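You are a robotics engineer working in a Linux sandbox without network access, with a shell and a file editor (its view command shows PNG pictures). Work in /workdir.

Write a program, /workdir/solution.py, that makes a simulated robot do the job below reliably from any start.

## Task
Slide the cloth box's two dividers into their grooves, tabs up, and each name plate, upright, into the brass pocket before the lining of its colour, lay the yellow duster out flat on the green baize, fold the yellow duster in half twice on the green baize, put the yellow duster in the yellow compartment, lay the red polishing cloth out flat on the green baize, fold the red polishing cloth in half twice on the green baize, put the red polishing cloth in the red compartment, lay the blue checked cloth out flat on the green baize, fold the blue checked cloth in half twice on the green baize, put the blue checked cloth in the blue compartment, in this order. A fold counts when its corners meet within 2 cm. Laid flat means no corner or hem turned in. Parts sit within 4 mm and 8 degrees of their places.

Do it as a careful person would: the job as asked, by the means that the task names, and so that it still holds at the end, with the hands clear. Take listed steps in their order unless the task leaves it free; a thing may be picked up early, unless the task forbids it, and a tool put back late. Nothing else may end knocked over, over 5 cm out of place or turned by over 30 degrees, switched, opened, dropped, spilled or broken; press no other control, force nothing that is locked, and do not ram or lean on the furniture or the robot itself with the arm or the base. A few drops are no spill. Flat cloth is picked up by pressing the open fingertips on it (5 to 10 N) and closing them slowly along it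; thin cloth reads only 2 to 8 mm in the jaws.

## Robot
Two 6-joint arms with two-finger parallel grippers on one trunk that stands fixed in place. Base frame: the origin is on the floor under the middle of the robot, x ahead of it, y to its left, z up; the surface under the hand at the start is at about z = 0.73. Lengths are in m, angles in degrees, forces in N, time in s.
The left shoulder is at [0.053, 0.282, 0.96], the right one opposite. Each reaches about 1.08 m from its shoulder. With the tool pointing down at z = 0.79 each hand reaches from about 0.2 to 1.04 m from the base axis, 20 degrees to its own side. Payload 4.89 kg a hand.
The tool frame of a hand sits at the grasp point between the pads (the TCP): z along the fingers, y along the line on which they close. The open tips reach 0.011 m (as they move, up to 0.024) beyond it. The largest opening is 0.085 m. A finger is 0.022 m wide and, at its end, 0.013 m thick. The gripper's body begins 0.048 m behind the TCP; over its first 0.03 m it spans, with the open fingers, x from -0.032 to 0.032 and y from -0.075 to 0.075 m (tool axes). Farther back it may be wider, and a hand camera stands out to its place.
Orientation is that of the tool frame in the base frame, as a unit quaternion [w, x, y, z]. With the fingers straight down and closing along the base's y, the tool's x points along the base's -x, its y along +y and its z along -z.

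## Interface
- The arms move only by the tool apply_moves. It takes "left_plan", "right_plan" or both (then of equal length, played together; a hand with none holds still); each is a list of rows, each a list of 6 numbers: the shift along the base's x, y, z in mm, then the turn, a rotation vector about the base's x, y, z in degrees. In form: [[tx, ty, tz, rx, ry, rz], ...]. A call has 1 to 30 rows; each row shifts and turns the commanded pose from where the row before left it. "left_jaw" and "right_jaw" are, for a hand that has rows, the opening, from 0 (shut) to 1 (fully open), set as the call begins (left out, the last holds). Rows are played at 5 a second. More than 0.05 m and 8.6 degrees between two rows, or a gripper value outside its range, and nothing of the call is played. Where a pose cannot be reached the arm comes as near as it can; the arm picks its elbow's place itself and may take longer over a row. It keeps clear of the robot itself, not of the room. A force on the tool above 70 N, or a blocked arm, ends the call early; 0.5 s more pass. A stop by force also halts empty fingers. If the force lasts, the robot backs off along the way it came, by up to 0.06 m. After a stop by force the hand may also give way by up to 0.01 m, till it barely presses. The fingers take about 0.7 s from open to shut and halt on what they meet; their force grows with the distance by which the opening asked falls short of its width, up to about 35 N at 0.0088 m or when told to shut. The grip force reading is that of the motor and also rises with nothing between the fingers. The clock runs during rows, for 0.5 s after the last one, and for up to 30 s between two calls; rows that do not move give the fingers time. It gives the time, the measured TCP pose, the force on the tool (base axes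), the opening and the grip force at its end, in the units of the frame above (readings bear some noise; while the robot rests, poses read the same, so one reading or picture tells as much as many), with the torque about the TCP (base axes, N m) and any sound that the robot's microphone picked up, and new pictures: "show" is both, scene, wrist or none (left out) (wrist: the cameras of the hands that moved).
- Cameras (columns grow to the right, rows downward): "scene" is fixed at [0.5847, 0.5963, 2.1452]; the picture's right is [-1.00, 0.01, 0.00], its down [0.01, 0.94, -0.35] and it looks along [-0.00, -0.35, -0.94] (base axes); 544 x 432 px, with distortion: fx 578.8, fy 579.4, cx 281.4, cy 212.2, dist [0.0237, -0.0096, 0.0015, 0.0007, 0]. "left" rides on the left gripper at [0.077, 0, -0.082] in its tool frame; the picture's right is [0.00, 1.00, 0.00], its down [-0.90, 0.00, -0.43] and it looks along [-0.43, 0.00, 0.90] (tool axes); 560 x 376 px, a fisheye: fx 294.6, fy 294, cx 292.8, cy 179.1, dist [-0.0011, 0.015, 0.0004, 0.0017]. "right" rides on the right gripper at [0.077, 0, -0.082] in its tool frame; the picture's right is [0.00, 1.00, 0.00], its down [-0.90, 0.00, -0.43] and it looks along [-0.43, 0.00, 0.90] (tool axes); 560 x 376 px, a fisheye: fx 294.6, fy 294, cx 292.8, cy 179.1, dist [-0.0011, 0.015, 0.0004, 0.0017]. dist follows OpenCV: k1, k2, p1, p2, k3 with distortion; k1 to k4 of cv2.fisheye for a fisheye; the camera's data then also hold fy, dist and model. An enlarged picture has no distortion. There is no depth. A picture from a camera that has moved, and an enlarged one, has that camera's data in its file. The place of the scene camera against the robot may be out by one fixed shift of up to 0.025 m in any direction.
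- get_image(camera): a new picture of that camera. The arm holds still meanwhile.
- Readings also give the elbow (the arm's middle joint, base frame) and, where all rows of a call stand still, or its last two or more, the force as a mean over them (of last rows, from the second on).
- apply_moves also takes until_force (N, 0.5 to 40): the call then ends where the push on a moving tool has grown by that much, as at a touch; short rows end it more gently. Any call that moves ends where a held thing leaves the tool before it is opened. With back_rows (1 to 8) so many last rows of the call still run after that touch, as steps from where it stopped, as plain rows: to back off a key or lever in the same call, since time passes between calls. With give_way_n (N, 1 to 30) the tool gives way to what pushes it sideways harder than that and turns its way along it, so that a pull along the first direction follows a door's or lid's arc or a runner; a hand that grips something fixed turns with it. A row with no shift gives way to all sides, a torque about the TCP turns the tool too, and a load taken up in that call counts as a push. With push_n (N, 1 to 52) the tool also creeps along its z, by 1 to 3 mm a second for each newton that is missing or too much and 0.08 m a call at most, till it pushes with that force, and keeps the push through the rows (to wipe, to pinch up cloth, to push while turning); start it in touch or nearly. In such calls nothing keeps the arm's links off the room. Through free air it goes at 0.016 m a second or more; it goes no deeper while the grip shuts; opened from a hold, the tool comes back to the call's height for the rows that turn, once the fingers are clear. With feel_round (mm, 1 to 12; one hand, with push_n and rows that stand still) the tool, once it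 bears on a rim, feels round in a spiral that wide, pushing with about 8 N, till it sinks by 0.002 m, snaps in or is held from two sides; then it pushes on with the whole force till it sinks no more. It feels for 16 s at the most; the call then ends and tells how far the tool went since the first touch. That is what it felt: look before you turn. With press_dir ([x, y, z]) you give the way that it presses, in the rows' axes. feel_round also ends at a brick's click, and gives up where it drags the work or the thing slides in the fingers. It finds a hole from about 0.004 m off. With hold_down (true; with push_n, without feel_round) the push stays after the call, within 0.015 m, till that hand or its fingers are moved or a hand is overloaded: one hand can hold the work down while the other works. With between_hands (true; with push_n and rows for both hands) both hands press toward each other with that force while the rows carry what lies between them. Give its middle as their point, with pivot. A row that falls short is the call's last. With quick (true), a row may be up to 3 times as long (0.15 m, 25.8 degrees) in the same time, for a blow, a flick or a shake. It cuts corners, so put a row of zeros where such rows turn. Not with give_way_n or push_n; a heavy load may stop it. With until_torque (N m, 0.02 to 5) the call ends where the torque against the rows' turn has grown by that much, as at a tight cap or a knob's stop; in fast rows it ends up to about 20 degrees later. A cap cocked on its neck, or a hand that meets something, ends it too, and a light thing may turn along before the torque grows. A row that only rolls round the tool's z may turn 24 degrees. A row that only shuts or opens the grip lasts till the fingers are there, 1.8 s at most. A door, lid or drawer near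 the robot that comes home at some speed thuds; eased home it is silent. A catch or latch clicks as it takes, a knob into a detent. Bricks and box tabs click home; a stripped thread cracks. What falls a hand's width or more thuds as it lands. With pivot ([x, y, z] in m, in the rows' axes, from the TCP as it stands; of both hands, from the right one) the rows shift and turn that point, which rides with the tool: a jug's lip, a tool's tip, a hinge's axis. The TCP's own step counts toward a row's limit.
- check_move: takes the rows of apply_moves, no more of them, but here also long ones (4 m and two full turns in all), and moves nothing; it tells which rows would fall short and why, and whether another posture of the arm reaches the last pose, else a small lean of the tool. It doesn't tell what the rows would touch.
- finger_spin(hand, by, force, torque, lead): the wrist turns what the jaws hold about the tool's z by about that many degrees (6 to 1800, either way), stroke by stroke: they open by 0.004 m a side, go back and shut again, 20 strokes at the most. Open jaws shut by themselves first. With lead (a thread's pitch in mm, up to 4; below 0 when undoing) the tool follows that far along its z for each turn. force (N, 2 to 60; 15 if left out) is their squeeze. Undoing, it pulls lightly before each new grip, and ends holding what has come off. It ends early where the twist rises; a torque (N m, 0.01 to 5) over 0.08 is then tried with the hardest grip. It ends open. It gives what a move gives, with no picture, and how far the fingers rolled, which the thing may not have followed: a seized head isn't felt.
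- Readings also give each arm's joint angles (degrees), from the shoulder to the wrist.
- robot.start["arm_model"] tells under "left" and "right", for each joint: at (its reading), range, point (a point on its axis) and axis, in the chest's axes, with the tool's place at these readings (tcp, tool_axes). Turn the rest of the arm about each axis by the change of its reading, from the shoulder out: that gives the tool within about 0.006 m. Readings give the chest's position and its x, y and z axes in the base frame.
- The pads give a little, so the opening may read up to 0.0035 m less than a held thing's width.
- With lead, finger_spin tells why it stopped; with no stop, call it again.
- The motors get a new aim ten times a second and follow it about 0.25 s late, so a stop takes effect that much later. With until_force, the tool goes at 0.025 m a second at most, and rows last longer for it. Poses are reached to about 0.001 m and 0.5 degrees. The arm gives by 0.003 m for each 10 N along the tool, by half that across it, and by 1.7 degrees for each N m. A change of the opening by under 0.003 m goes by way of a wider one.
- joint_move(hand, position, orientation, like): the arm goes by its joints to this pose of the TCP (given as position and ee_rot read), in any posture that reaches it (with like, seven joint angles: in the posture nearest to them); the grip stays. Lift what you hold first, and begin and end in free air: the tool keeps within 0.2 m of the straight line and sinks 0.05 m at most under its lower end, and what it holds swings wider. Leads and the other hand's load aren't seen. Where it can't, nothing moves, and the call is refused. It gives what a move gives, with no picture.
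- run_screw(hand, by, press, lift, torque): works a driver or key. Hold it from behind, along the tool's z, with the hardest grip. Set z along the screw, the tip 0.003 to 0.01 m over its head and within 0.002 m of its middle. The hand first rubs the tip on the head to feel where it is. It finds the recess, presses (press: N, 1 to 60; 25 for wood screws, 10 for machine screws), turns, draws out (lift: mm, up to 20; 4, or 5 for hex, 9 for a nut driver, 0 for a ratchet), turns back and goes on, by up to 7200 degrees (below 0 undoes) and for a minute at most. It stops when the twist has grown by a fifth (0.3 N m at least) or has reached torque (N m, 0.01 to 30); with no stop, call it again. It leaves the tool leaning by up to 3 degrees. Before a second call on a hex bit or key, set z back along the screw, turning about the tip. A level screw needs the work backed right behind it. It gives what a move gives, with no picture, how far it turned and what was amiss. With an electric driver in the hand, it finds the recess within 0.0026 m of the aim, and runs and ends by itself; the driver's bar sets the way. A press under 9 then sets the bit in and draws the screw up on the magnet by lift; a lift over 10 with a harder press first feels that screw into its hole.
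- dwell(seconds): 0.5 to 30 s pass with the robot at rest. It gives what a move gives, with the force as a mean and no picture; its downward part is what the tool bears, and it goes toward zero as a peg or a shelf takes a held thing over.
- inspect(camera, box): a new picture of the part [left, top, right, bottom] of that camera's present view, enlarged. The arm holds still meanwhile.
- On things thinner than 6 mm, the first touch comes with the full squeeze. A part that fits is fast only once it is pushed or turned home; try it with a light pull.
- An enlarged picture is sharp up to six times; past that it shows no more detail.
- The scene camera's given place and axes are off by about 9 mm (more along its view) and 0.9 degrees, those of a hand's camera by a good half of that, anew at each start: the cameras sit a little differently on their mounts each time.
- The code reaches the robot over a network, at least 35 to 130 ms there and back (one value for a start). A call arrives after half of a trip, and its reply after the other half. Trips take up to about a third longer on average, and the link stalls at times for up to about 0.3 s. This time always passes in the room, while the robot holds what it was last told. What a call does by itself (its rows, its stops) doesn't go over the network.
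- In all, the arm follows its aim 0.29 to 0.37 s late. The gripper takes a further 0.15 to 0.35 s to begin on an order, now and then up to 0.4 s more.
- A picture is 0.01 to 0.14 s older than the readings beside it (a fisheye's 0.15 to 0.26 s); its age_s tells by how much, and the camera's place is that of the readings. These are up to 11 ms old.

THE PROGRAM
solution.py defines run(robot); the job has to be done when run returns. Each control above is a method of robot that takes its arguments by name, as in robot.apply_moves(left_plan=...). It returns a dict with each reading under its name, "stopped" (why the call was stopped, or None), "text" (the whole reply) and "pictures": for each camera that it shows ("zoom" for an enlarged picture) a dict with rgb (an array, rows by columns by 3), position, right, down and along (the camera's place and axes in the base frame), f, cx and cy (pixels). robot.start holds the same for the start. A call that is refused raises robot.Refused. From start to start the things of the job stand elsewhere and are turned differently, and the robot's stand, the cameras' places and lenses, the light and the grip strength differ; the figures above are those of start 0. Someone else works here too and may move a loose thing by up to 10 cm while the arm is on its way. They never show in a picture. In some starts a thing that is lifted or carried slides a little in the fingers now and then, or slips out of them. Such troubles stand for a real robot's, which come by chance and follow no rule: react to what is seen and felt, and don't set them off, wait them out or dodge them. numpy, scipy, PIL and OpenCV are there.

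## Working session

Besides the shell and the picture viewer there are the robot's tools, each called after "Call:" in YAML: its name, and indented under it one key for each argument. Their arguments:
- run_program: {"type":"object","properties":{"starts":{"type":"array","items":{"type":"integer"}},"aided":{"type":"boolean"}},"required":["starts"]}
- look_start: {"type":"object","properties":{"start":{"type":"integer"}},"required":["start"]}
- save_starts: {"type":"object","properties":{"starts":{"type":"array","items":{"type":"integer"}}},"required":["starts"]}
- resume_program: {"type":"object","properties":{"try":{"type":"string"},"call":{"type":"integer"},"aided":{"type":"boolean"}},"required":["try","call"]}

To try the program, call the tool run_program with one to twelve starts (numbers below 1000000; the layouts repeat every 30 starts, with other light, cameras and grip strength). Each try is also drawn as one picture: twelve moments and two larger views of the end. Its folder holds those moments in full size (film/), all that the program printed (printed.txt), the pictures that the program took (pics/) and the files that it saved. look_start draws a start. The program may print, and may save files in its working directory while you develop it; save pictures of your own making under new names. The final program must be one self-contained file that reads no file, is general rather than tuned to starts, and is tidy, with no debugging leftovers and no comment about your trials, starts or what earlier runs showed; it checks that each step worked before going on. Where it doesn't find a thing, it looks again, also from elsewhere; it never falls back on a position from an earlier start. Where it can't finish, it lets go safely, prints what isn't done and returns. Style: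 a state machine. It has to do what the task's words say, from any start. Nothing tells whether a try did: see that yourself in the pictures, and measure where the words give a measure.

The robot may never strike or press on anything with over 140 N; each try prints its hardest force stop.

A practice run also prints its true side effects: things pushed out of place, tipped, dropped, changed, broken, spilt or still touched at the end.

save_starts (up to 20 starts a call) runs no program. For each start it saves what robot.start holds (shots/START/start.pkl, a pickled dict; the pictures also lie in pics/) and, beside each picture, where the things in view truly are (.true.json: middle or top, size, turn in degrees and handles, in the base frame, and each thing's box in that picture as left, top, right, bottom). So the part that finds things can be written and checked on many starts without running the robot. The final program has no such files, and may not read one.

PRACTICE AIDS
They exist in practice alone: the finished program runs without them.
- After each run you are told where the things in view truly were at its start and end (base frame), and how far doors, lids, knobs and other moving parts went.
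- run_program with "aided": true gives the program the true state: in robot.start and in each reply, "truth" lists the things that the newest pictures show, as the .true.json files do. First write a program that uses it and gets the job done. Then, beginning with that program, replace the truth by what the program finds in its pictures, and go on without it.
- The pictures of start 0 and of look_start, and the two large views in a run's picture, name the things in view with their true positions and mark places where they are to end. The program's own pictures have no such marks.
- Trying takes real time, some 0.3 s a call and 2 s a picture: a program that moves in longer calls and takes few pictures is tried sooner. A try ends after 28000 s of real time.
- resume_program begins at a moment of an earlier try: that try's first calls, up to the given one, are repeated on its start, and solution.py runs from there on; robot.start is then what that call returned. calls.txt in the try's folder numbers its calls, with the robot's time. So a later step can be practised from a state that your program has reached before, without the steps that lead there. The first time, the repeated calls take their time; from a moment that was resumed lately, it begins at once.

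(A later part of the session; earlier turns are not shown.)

Call:
run_program:
  starts: [0]
  aided: true

```text
start 0: the program ran to its end; ended at 20 s after 19 calls; force stops 0; side effects: none; picture: runs/003_start0/film.png
truly, at the start (base frame, m): cloth box middle [0.885, -0.061, 0.755], turned -91.0 degrees; divider middle [0.816, -0.378, 0.768], turned -88.0 degrees; divider middle [0.818, -0.422, 0.768], turned -88.0 degrees; red name plate middle [0.58, -0.386, 0.766], turned -109.0 degrees; yellow name plate middle [0.625, -0.402, 0.766], turned -109.0 degrees; blue name plate middle [0.535, -0.37, 0.766], turned -109.0 degrees; yellow duster middle [0.57, 0.346, 0.747]; green baize top [0.618, 0.04, 0.73], turned -90.0 degrees; yellow compartment top [0.892, -0.061, 0.736], turned -91.0 degrees; red polishing cloth middle [0.835, 0.399, 0.746]; red compartment top [0.897, 0.115, 0.736], turned -91.0 degrees; blue checked cloth middle [0.592, -0.246, 0.744]; blue compartment top [0.888, -0.237, 0.736], turned -91.0 degrees; plate block middle [0.58, -0.386, 0.74], turned -109.0 degrees; slotted block middle [0.817, -0.4, 0.74], turned -88.0 degrees
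truly, at the end (base frame, m): cloth box middle [0.885, -0.061, 0.755], turned -91.0 degrees; divider middle [0.816, -0.378, 0.768], turned -88.0 degrees; divider middle [0.818, -0.422, 0.768], turned -88.0 degrees; red name plate middle [0.58, -0.386, 0.766], turned -109.0 degrees; yellow name plate middle [0.625, -0.402, 0.766], turned -109.0 degrees; blue name plate middle [0.535, -0.37, 0.766], turned -109.0 degrees; yellow duster middle [0.57, 0.346, 0.747]; green baize top [0.618, 0.04, 0.73], turned -90.0 degrees; yellow compartment top [0.892, -0.061, 0.736], turned -91.0 degrees; red polishing cloth middle [0.835, 0.399, 0.746]; red compartment top [0.897, 0.115, 0.736], turned -91.0 degrees; blue checked cloth middle [0.592, -0.246, 0.744]; blue compartment top [0.888, -0.237, 0.736], turned -91.0 degrees; slotted block middle [0.817, -0.4, 0.74], turned -88.0 degrees; plate block middle [0.58, -0.386, 0.74], turned -109.0 degrees
 'fisheye', 'age_s': 0.214, 'rgb': (376, 560, 3)}}
taken
move 1.862255573272705 14.8 [0.5797, -0.3657, 0.8806] None
pic 1.2504122257232666 {'right': {'position': array([ 0.5793, -0.2889,  0.9629]), 'right': array([ 1.e+00, -2.e-04, -1.e-04]), 'down': array([-1.000e-04, -9.056e-01,  4.241e-01]), 'along': array([-1.000e-04, -4.241e-01, -9.056e-01]), 'f': 294.6, 'cx': 292.8, 'cy': 179.1, 'fy': 294.0, 'dist': array([-0.0011,  0.015 ,  0.0004,  0.0017]), 'model': 'fisheye', 'age_s': 0.22, 'rgb': (376, 560, 3)}}
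taken
move 1.9029266834259033 16.9 [0.8169, -0.3697, 0.881] None
pic 1.2493205070495605 {'right': {'position': array([ 0.8169, -0.2921,  0.9626]), 'right': array([ 1.e+00, -4.e-04, -4.e-03]), 'down': array([ 0.0014, -0.9012,  0.4333]), 'along': array([-0.0038, -0.4333, -0.9012]), 'f': 294.6, 'cx': 292.8, 'cy': 179.1, 'fy': 294.0, 'dist': array([-0.0011,  0.015 ,  0.0004,  0.0017]), 'model': 'fisheye', 'age_s': 0.211, 'rgb': (376, 560, 3)}}
taken
move 1.828082799911499 20.1 [0.8165, -0.4006, 0.8785] None
pic 1.2013299465179443 {'right': {'position': array([ 0.7396, -0.4002,  0.9605]), 'right': array([4.e-04, 1.e+00, 3.e-04]), 'down': array([ 9.036e-01, -5.000e-04,  4.283e-01]), 'along': array([ 4.283e-01,  1.000e-04, -9.036e-01]), 'f': 294.6, 'cx': 292.8, 'cy': 179.1, 'fy': 294.0, 'dist': array([-0.0011,  0.015 ,  0.0004,  0.0017]), 'model': 'fisheye', 'age_s': 0.208, 'rgb': (376, 560, 3)}}
taken
pic 0.5813729763031006 {'zoom': {'position': array([0.5847, 0.5963, 2.1452]), 'right': array([-1.    ,  0.0074,  0.    ]), 'down': array([ 0.0069,  0.9351, -0.3544]), 'along': array([-0.0026, -0.3544, -0.9351]), 'f': 1201.3, 'cx': 502.9, 'cy': 294.6, 'age_s': 0.047, 'rgb': (435, 544, 3)}}
2.08 times; it has an f, cx and cy of its own
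pic 1.0091142654418945 {'left': {'position': array([0.4734, 0.4496, 1.0834]), 'right': array([-1.e-04,  1.e+00, -1.e-03]), 'down': array([9.023e-01, 5.000e-04, 4.312e-01]), 'along': array([ 4.312e-01, -9.000e-04, -9.023e-01]), 'f': 294.6, 'cx': 292.8, 'cy': 179.1, 'fy': 294.0, 'dist': array([-0.0011,  0.015 ,  0.0004,  0.0017]), 'model': 'fisheye', 'age_s': 0.238, 'rgb': (376, 560, 3)}}
taken
pic 0.8066506385803223 {'zoom': {'position': array([0.4734, 0.4496, 1.0834]), 'right': array([-0.   ,  1.   , -0.001]), 'down': array([9.023e-01, 5.000e-04, 4.312e-01]), 'along': array([ 4.312e-01, -9.000e-04, -9.023e-01]), 'f': 730.5, 'cx': 257.9, 'cy': 448.8, 'age_s': 0.255, 'rgb': (560, 560, 3)}}
2.48 times; it has an f, cx and cy of its own
```

```bash
cd /workdir; ls -R runs/003_start0 | head -70; cat runs/003_start0/calls.txt; cut -c1-300 runs/003_start0/printed.txt | head -20
```

```text
runs/003_start0:
calls.txt
film
film.png
pics
printed.txt
solution.py

runs/003_start0/film:
00_0s.png
01_0s.png
02_5s.png
03_5s.png
04_5s.png
05_12s.png
06_12s.png
07_17s.png
08_17s.png
09_17s.png
10_20s.png
11_20s.png

runs/003_start0/pics:
000_left.json
000_left.png
000_right.json
000_right.png
000_scene.json
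000_scene.png
003_right.json
003_right.png
004_zoom.json
004_zoom.png
007_right.json
007_right.png
009_right.json
009_right.png
012_right.json
012_right.png
014_right.json
014_right.png
017_right.json
017_right.png
019_right.json
019_right.png
020_zoom.json
020_zoom.png
021_left.json
021_left.png
022_zoom.json
022_zoom.png
1 1.8 s apply_moves
2 3.9 s apply_moves
3 4.0 s get_image
4 4.0 s inspect
5 5.2 s apply_moves
6 5.2 s get_image
7 8.4 s apply_moves
8 8.4 s get_image
9 11.6 s apply_moves
10 11.6 s get_image
11 14.8 s apply_moves
12 14.8 s get_image
13 16.9 s apply_moves
14 16.9 s get_image
15 20.1 s apply_moves
16 20.1 s get_image
17 20.2 s inspect
18 20.2 s get_image
19 20.3 s inspect
/workdir/runs/003_start0 ['Refused', 'start']
[{'name': 'cloth box', 'centre': [0.885, -0.061, 0.755], 'size': [0.538, 0.205, 0.05], 'yaw': -91.0, 'tilt': 0, 'foot_top_z': [0.73, 0.78]}, {'name': 'divider', 'centre': [0.816, -0.378, 0.768], 'size': [0.006, 0.174, 0.066], 'yaw': -88.0, 'tilt': 0, 'foot_top_z': [0.735, 0.801]}, {'name': 'divider'
move 1.3486478328704834 1.8 [0.5498, 0.4502, 1.0008] None
move 1.5930259227752686 3.9 [0.8835, -0.1507, 0.8853] None
pic 1.356292963027954 {'right': {'position': array([ 0.8065, -0.1499,  0.9672]), 'right': array([-3.0e-04,  1.0e+00, -1.5e-03]), 'down': array([9.035e-01, 9.000e-04, 4.287e-01]), 'along': array([ 0.4287, -0.0012, -0.9035]), 'f': 294.6, 'cx': 292.8, 'cy': 179.1, 'fy': 294.0, 'dist': array([-0.0011,  
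taken
pic 0.9646384716033936 {'zoom': {'position': array([ 0.8065, -0.15  ,  0.9669]), 'right': array([-4.0e-04,  1.0e+00, -1.3e-03]), 'down': array([9.034e-01, 8.000e-04, 4.289e-01]), 'along': array([ 0.4289, -0.001 , -0.9034]), 'f': 1060.4, 'cx': 374.5, 'cy': 632.3, 'age_s': 0.231, 'rgb': (560, 560, 3)}
3.60 times; it has an f, cx and cy of its own
move 0.613478422164917 5.2 [0.806, -0.1523, 0.8656] None
pic 1.1035239696502686 {'right': {'position': array([ 0.7289, -0.1516,  0.9471]), 'right': array([ 3.e-04,  1.e+00, -2.e-04]), 'down': array([ 9.012e-01, -2.000e-04,  4.333e-01]), 'along': array([ 4.333e-01, -3.000e-04, -9.012e-01]), 'f': 294.6, 'cx': 292.8, 'cy': 179.1, 'fy': 294.0, 'dist': array([
taken
move 1.6114134788513184 8.4 [0.8352, -0.1505, 0.8641] None
pic 1.3996269702911377 {'right': {'position': array([ 0.8351, -0.2269,  0.9455]), 'right': array([-1.    ,  0.0021,  0.0032]), 'down': array([0.0033, 0.903 , 0.4296]), 'along': array([-0.002 ,  0.4296, -0.903 ]), 'f': 294.6, 'cx': 292.8, 'cy': 179.1, 'fy': 294.0, 'dist': array([-0.0011,  0.015 ,  0.
taken
move 1.6367058753967285 11.6 [0.5798, -0.3854, 0.8788] None
pic 1.2748026847839355 {'right': {'position': array([ 0.5018, -0.385 ,  0.9601]), 'right': array([-1.0e-04,  1.0e+00,  1.9e-03]), 'down': array([ 9.001e-01, -8.000e-04,  4.356e-01]), 'along': array([ 0.4356,  0.0019, -0.9001]), 'f': 294.6, 'cx': 292.8, 'cy': 179.1, 'fy': 294.0, 'dist': array([-0.001
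taken
move 1.862255573272705 14.8 [0.5797, -0.3657, 0.8806] None
pic 1.2504122257232666 {'right': {'position': array([ 0.5793, -0.2889,  0.9629]), 'right': array([ 1.e+00, -2.e-04, -1.e-04]), 'down': array([-1.000e-04, -9.056e-01,  4.241e-01]), 'along': array([-1.000e-04, -4.241e-01, -9.056e-01]), 'f': 294.6, 'cx': 292.8, 'cy': 179.1, 'fy': 294.0, 'dist': array([
taken
```

View /workdir/runs/003_start0/film.png

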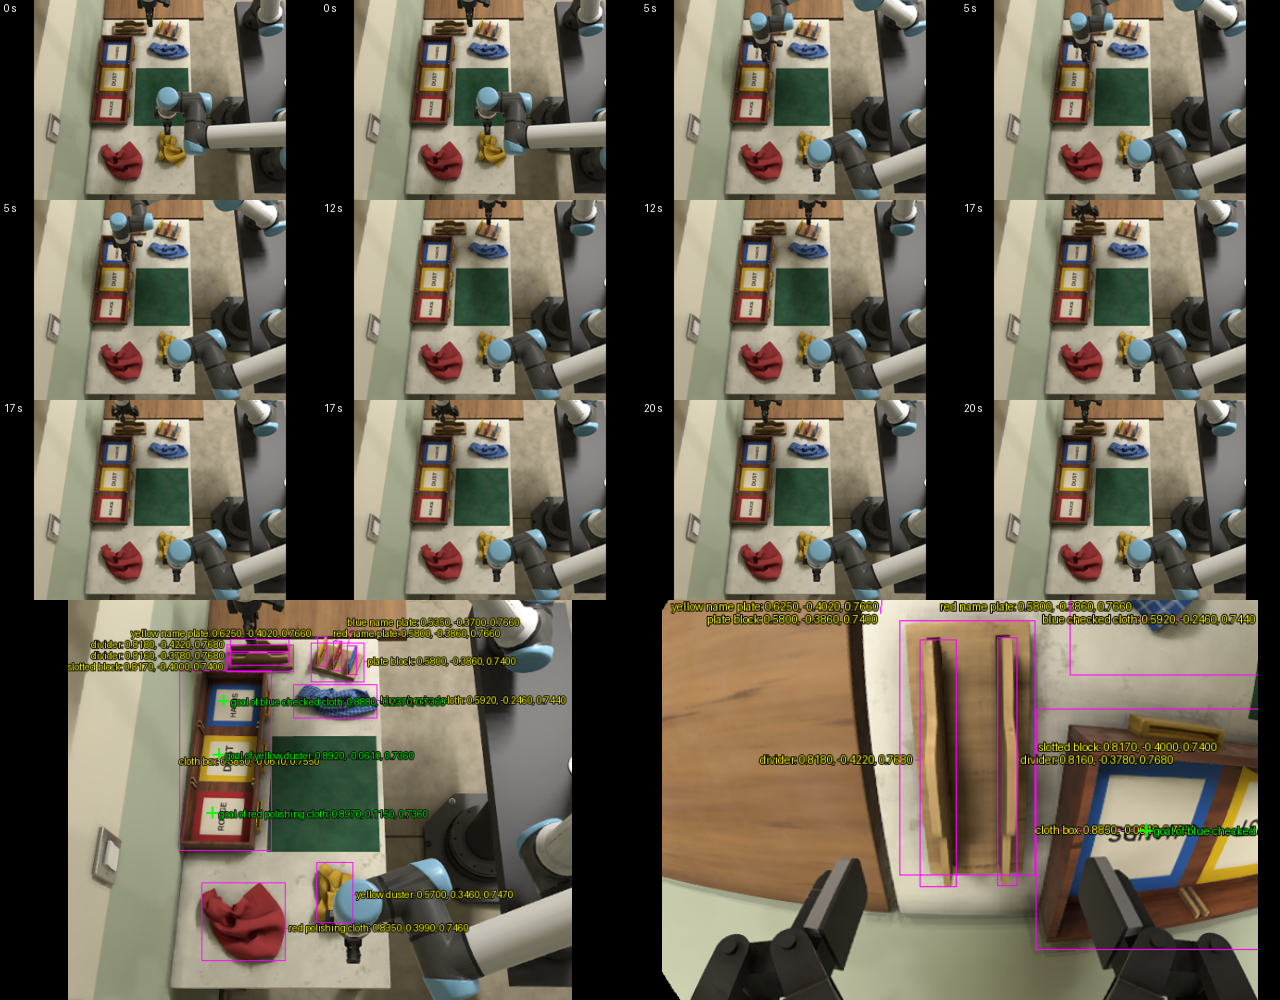

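```bash
cd /workdir; cat > mo.py <<'E'
#!/usr/bin/env python3
"""mo.py out cols scale files..."""
import sys,cv2,numpy as np,os
def montage(ims,cols,out=None,labels=None):
    h=max(i.shape[0] for i in ims); w=max(i.shape[1] for i in ims)
    rows=(len(ims)+cols-1)//cols
    M=np.zeros((rows*h,cols*w,3),np.uint8)
    for k,i in enumerate(ims):
        i=i.copy()
        if labels: cv2.putText(i,labels[k],(3,14),0,0.45,(0,0,0),3); cv2.putText(i,labels[k],(3,14),0,0.45,(255,255,255),1)
        M[k//cols*h:k//cols*h+i.shape[0],k%cols*w:k%cols*w+i.shape[1]]=i
    if out: cv2.imwrite(out,M)
    return M
if __name__=='__main__':
    out,cols,sc=sys.argv[1],int(sys.argv[2]),float(sys.argv[3])
    fs=sys.argv[4:]
    ims=[cv2.resize(cv2.imread(f),None,fx=sc,fy=sc,interpolation=cv2.INTER_AREA if sc<1 else cv2.INTER_CUBIC) for f in fs]
    montage(ims,cols,out,[os.path.basename(f)[:-4] for f in fs])
E
cd runs/003_start0/pics; python3 ../../../mo.py /workdir/v/a.png 2 1.6 003_right.png 007_right.png 009_right.png 012_right.png 014_right.png 017_right.png; python3 ../../../mo.py /workdir/v/b.png 3 1 004_zoom.png 020_zoom.png 022_zoom.png
```

```text
(no output)
```

View /workdir/v/a.png

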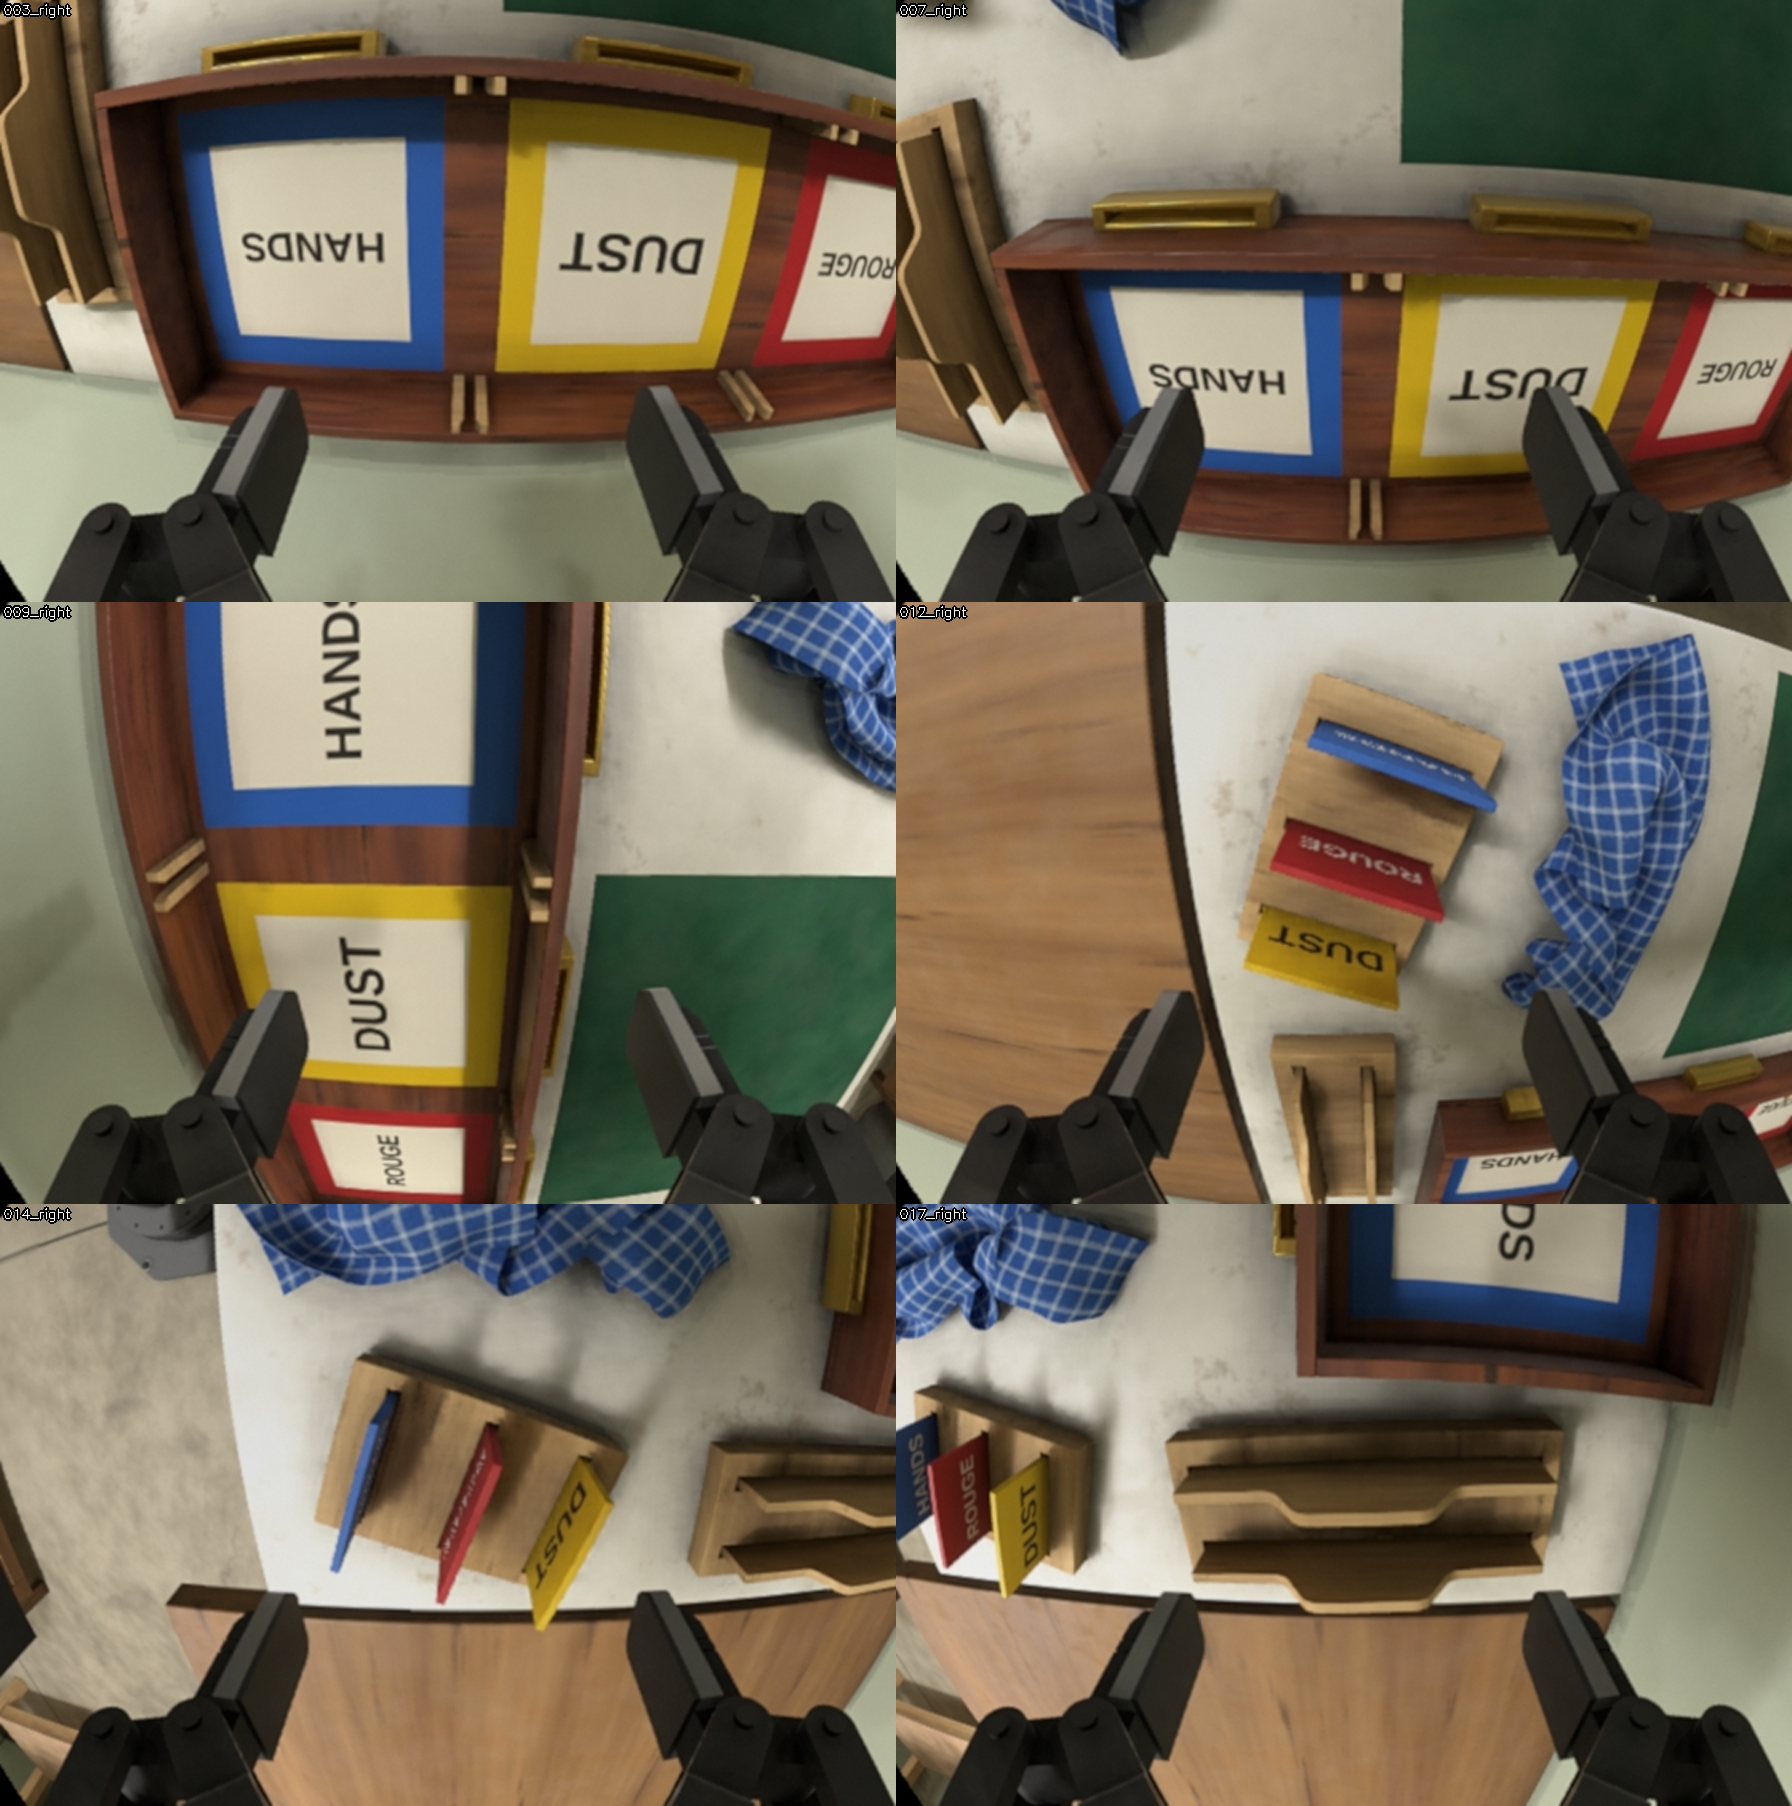

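View /workdir/v/b.png

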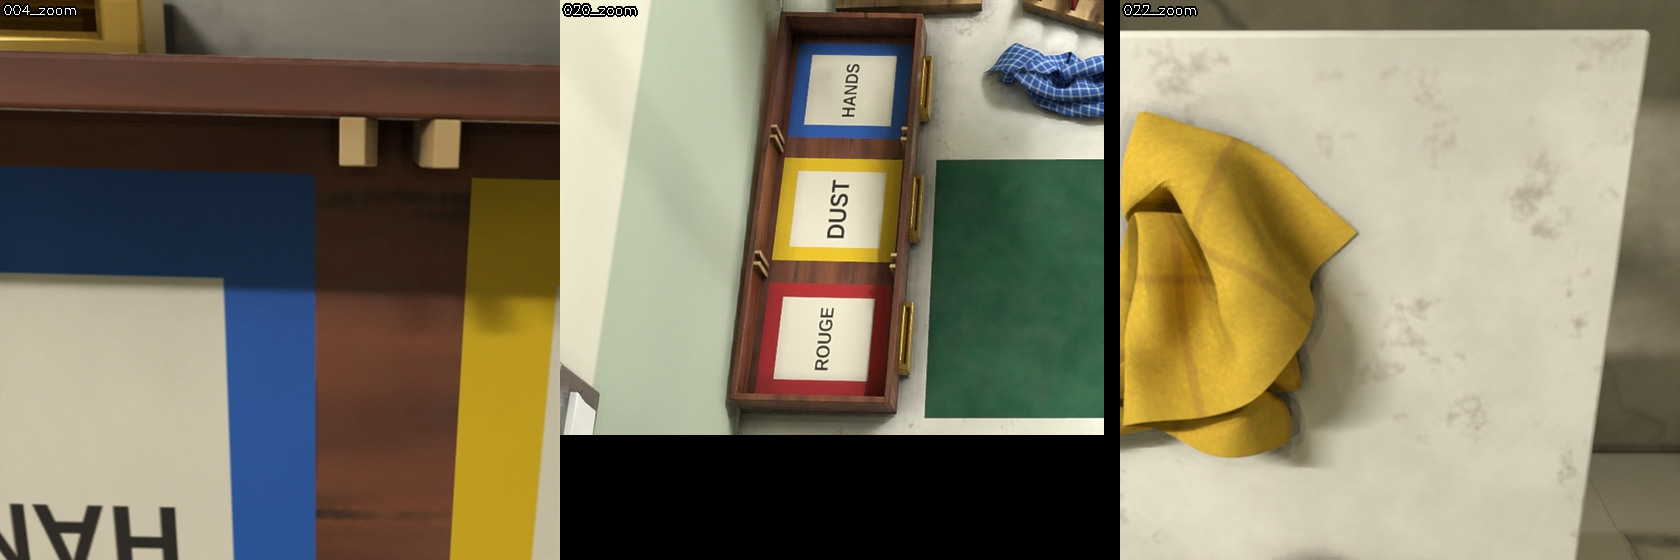

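```bash
cd /workdir; python3 - <<'E'
import pickle,cv2,numpy as np
from mo import montage
ims=[]
for i in (7,16):
    P=pickle.load(open(f'shots/{i}/start.pkl','rb'))['pictures']
    for c in ('scene','left','right'):
        ims.append(cv2.resize(P[c]['rgb'][...,::-1],None,fx=1.2,fy=1.2,interpolation=cv2.INTER_CUBIC))
montage(ims,3,'v/a.png')
for i in range(40):
    s=pickle.load(open(f'shots/{i}/start.pkl','rb'));P=s['pictures']
    print(i,s['left_position'],s['left_ee_rot'],s['right_position'],s['right_ee_rot'],P['scene']['position'],P['scene']['f'],P['left']['f'],P['left']['rgb'].shape,P['left']['model'])
E
grep -o '"name": "[a-z]* compartment[^}]*' shots/7/pics/000_scene.true.json;  grep -o '"name": "cloth box[^}]*' shots/7/pics/000_scene.true.json
```

```text
0 [0.5855, 0.2609, 0.9842] [0.0, 0.0, 1.0, 0.0] [0.6691, -0.2589, 1.0343] [0.0, 0.0, 1.0, 0.0] [0.5847 0.5963 2.1452] 578.8 294.6 (376, 560, 3) fisheye
1 [0.5388, 0.1551, 1.0401] [0.0, 0.0, 1.0, 0.0] [0.5166, -0.357, 1.0714] [0.0, 0.0, 1.0, 0.0] [0.5778 0.0796 1.9124] 386.4 294.6 (376, 560, 3) fisheye
2 [0.6449, 0.2364, 0.9952] [0.0, 0.0, 1.0, 0.0] [0.6194, -0.3368, 1.0679] [0.0, 0.0, 1.0, 0.0] [0.495  0.2535 1.8779] 382.1 294.6 (376, 560, 3) fisheye
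3 [0.4229, 0.5059, 1.0032] [0.0, 0.0, 1.0, 0.0] [0.556, 0.0732, 1.0403] [0.001, 0.0, 1.0, 0.0] [0.251  0.5518 1.7615] 348.0 294.6 (376, 560, 3) fisheye
4 [0.7047, 0.3627, 1.0049] [0.0, 0.0, 1.0, 0.0] [0.6226, -0.1171, 1.0599] [0.0, 0.0, 1.0, 0.0] [0.344  0.1678 1.8695] 537.7 294.6 (376, 560, 3) fisheye
5 [0.6288, 0.4719, 1.0444] [0.0, 0.0, 1.0, 0.0] [0.5418, -0.1434, 1.0547] [0.0, 0.0, 1.0, 0.0] [0.7041 0.5487 2.1599] 586.2 294.6 (376, 560, 3) fisheye
6 [0.5469, 0.1225, 0.984] [0.0, 0.0, 1.0, 0.0] [0.6139, -0.3263, 1.0766] [0.0, 0.0, 1.0, 0.0] [0.5165 0.123  1.9163] 349.5 294.6 (376, 560, 3) fisheye
7 [0.5776, 0.2219, 0.9924] [0.0, 0.0, 1.0, 0.0] [0.6223, -0.2171, 1.0734] [0.0, 0.0, 1.0, 0.0] [ 0.7252 -0.207   1.8704] 366.9 294.6 (376, 560, 3) fisheye
8 [0.6804, 0.3637, 0.9798] [0.0, 0.0, 1.0, 0.0] [0.5387, -0.1545, 1.07] [0.0, 0.0, 1.0, 0.0] [ 0.6102 -0.0839  1.8838] 347.0 294.6 (376, 560, 3) fisheye
9 [0.5318, 0.2731, 1.0165] [0.0, 0.0, 1.0, 0.0] [0.5739, -0.2562, 0.9755] [0.0, 0.0, 1.0, 0.0] [0.4373 0.2215 2.2386] 571.5 294.6 (376, 560, 3) fisheye
10 [0.5393, 0.2862, 1.0038] [0.0, 0.0, 1.0, 0.0] [0.5369, -0.161, 1.0709] [0.0, 0.0, 1.0, 0.0] [0.5906 0.5201 2.1796] 554.0 294.6 (376, 560, 3) fisheye
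11 [0.5997, 0.192, 1.0177] [0.0, 0.0, 1.0, 0.0] [0.6112, -0.2542, 1.0356] [0.0, 0.0, 1.0, 0.0] [ 0.2752 -0.0093  1.8972] 456.3 294.6 (376, 560, 3) fisheye
12 [0.6163, 0.264, 1.0132] [0.0, 0.0, 1.0, 0.0] [0.6104, -0.2893, 1.0153] [0.0, 0.0, 1.0, 0.0] [0.5606 0.0914 1.9121] 399.4 294.6 (376, 560, 3) fisheye
13 [0.6392, 0.3274, 1.0771] [0.0, -0.001, 1.0, 0.0] [0.6257, -0.296, 0.9892] [0.0, 0.0, 1.0, 0.0] [0.8467 0.7713 1.5309] 434.5 294.6 (376, 560, 3) fisheye
14 [0.5861, 0.1219, 1.019] [0.0, 0.0, 1.0, 0.0] [0.5817, -0.3424, 0.986] [0.0, 0.0, 1.0, 0.0] [ 0.5091 -0.4305  1.8814] 398.2 294.6 (376, 560, 3) fisheye
15 [0.6452, 0.2508, 1.049] [0.0, 0.0, 1.0, 0.0] [0.6023, -0.2479, 0.9801] [0.0, 0.0, 1.0, 0.0] [0.5906 0.3601 1.8544] 439.4 294.6 (376, 560, 3) fisheye
16 [0.6209, 0.3057, 1.022] [0.0, 0.0, 1.0, 0.0] [0.715, -0.2596, 0.9861] [0.0, 0.0, 1.0, 0.0] [ 0.4274 -0.1431  1.8705] 426.5 294.6 (376, 560, 3) fisheye
17 [0.5275, 0.1888, 1.0327] [0.0, 0.0, 1.0, 0.0] [0.5667, -0.3667, 1.0703] [0.001, -0.001, 1.0, -0.002] [ 0.6611 -0.3041  1.8934] 375.0 294.6 (376, 560, 3) fisheye
18 [0.7063, 0.302, 0.997] [0.0, 0.0, 1.0, 0.0] [0.6087, -0.241, 0.9911] [0.0, 0.0, 1.0, 0.0] [ 0.5739 -0.526   2.1653] 517.4 294.6 (376, 560, 3) fisheye
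19 [0.5455, 0.2533, 0.9823] [0.0, -0.001, 1.0, 0.0] [0.6009, -0.3543, 1.0546] [0.0, 0.0, 1.0, 0.0] [ 0.7331 -0.4055  1.8582] 366.5 294.6 (376, 560, 3) fisheye
20 [0.654, 0.2689, 1.0034] [0.0, 0.0, 1.0, 0.0] [0.5648, -0.2962, 1.0117] [0.0, 0.0, 1.0, 0.0] [ 0.669  -0.3367  1.8583] 364.1 294.6 (376, 560, 3) fisheye
21 [0.6094, 0.2612, 0.9938] [0.0, 0.0, 1.0, 0.0] [0.5345, -0.1694, 1.0498] [0.0, 0.0, 1.0, 0.0] [ 0.5533 -0.2158  1.8743] 360.1 294.6 (376, 560, 3) fisheye
22 [0.6232, 0.2429, 1.0657] [0.0, 0.0, 1.0, 0.0] [0.6882, -0.3719, 1.0103] [0.0, -0.001, 1.0, -0.001] [0.1811 0.0434 1.8566] 449.7 294.6 (376, 560, 3) fisheye
23 [0.5181, 0.2141, 1.0099] [0.0, 0.0, 1.0, 0.0] [0.6544, -0.427, 1.0752] [0.0, 0.0, 1.0, 0.0] [ 0.3211 -0.0422  1.9047] 401.3 294.6 (376, 560, 3) fisheye
24 [0.6045, 0.2556, 0.9847] [0.0, 0.0, 1.0, 0.0] [0.5342, -0.1697, 1.0769] [0.0, 0.0, 1.0, 0.0] [ 0.6448 -0.1598  1.891 ] 344.4 294.6 (376, 560, 3) fisheye
25 [0.5204, 0.3074, 1.0815] [0.0, 0.0, 1.0, 0.0] [0.5816, -0.1951, 1.0571] [0.0, 0.0, 1.0, 0.0] [0.522  0.4213 2.2124] 542.1 294.6 (376, 560, 3) fisheye
26 [0.6206, 0.0346, 1.0019] [0.0, 0.0, 1.0, 0.0] [0.5564, -0.4988, 1.0049] [0.0, 0.0, 1.0, 0.0] [ 0.6092 -0.5987  1.8666] 363.3 294.6 (376, 560, 3) fisheye
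27 [0.6428, 0.246, 0.99] [0.0, 0.0, 1.0, 0.0] [0.6964, -0.3259, 1.0271] [0.0, 0.0, 1.0, 0.0] [0.858  0.4782 2.1619] 567.0 294.6 (376, 560, 3) fisheye
28 [0.6409, 0.3418, 1.054] [0.0, 0.0, 1.0, 0.0] [0.5473, -0.2869, 1.0013] [0.0, 0.0, 1.0, 0.0] [0.3413 0.224  1.8732] 381.6 294.6 (376, 560, 3) fisheye
29 [0.7061, 0.2928, 0.9765] [0.0, 0.0, 1.0, 0.0] [0.5763, -0.3016, 1.0375] [0.0, 0.0, 1.0, 0.0] [ 0.1657 -0.1642  1.8399] 505.9 294.6 (376, 560, 3) fisheye
30 [0.6626, 0.3447, 0.9855] [0.0, 0.0, 1.0, 0.0] [0.6104, -0.2323, 0.9858] [0.0, 0.0, 1.0, 0.0] [0.3886 0.1181 1.8794] 480.4 294.6 (376, 560, 3) fisheye
31 [0.6642, 0.205, 0.9827] [0.0, 0.0, 1.0, 0.0] [0.3952, -0.6621, 1.0231] [0.0, 0.0, 1.0, 0.0] [ 0.531  -0.1699  1.9545] 422.8 294.6 (376, 560, 3) fisheye
32 [0.6404, 0.2526, 1.0509] [0.0, 0.0, 1.0, 0.0] [0.6318, -0.3103, 1.0496] [0.0, 0.0, 1.0, 0.0] [0.7183 0.2576 1.8727] 462.5 294.6 (376, 560, 3) fisheye
33 [0.3836, 0.5254, 1.0485] [0.0, 0.0, 1.0, 0.0] [0.4686, 0.0723, 1.0512] [0.0, 0.0, 1.0, 0.0] [0.6008 0.8595 1.6501] 406.5 294.6 (376, 560, 3) fisheye
34 [0.5575, 0.3859, 1.0631] [0.0, 0.0, 1.0, 0.0] [0.6426, -0.1781, 1.0744] [0.0, 0.0, 1.0, 0.0] [ 0.1954 -0.0254  2.191 ] 579.7 294.6 (376, 560, 3) fisheye
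35 [0.6996, 0.3839, 0.9762] [0.0, 0.0, 1.0, 0.0] [0.6078, -0.157, 1.072] [0.0, 0.0, 1.0, 0.0] [0.3835 0.1924 1.8849] 537.4 294.6 (376, 560, 3) fisheye
36 [0.5475, 0.1202, 1.0207] [0.0, -0.001, 1.0, 0.0] [0.6041, -0.2954, 1.0005] [0.0, 0.0, 1.0, 0.0] [0.5787 0.4782 2.1769] 593.2 294.6 (376, 560, 3) fisheye
37 [0.6815, 0.2955, 1.0629] [0.0, 0.0, 1.0, 0.0] [0.6394, -0.1619, 0.9954] [0.0, -0.001, 1.0, 0.0] [ 0.7383 -0.1466  1.8832] 340.9 294.6 (376, 560, 3) fisheye
38 [0.6586, 0.4375, 1.0662] [0.0, 0.0, 1.0, 0.0] [0.5896, -0.214, 1.0476] [0.0, 0.0, 1.0, 0.0] [0.2927 0.217  1.863 ] 430.8 294.6 (376, 560, 3) fisheye
39 [0.6505, 0.3731, 1.0675] [0.0, 0.0, 1.0, 0.0] [0.5329, -0.1734, 1.0816] [0.0, 0.0, 1.0, 0.0] [ 0.6497 -0.1317  1.8925] 345.7 294.6 (376, 560, 3) fisheye
"name": "yellow compartment", "top": [0.899, -0.059, 0.736], "size": [0.17, 0.175], "yaw": 91.0
"name": "red compartment", "top": [0.904, -0.235, 0.736], "size": [0.17, 0.175], "yaw": 91.0
"name": "blue compartment", "top": [0.895, 0.117, 0.736], "size": [0.17, 0.175], "yaw": 91.0
"name": "cloth box", "centre": [0.906, -0.059, 0.755], "size": [0.538, 0.205, 0.05], "yaw": 91.0, "tilt": 0, "foot_top_z": [0.73, 0.78], "box": [289, 167, 386, 356]
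```

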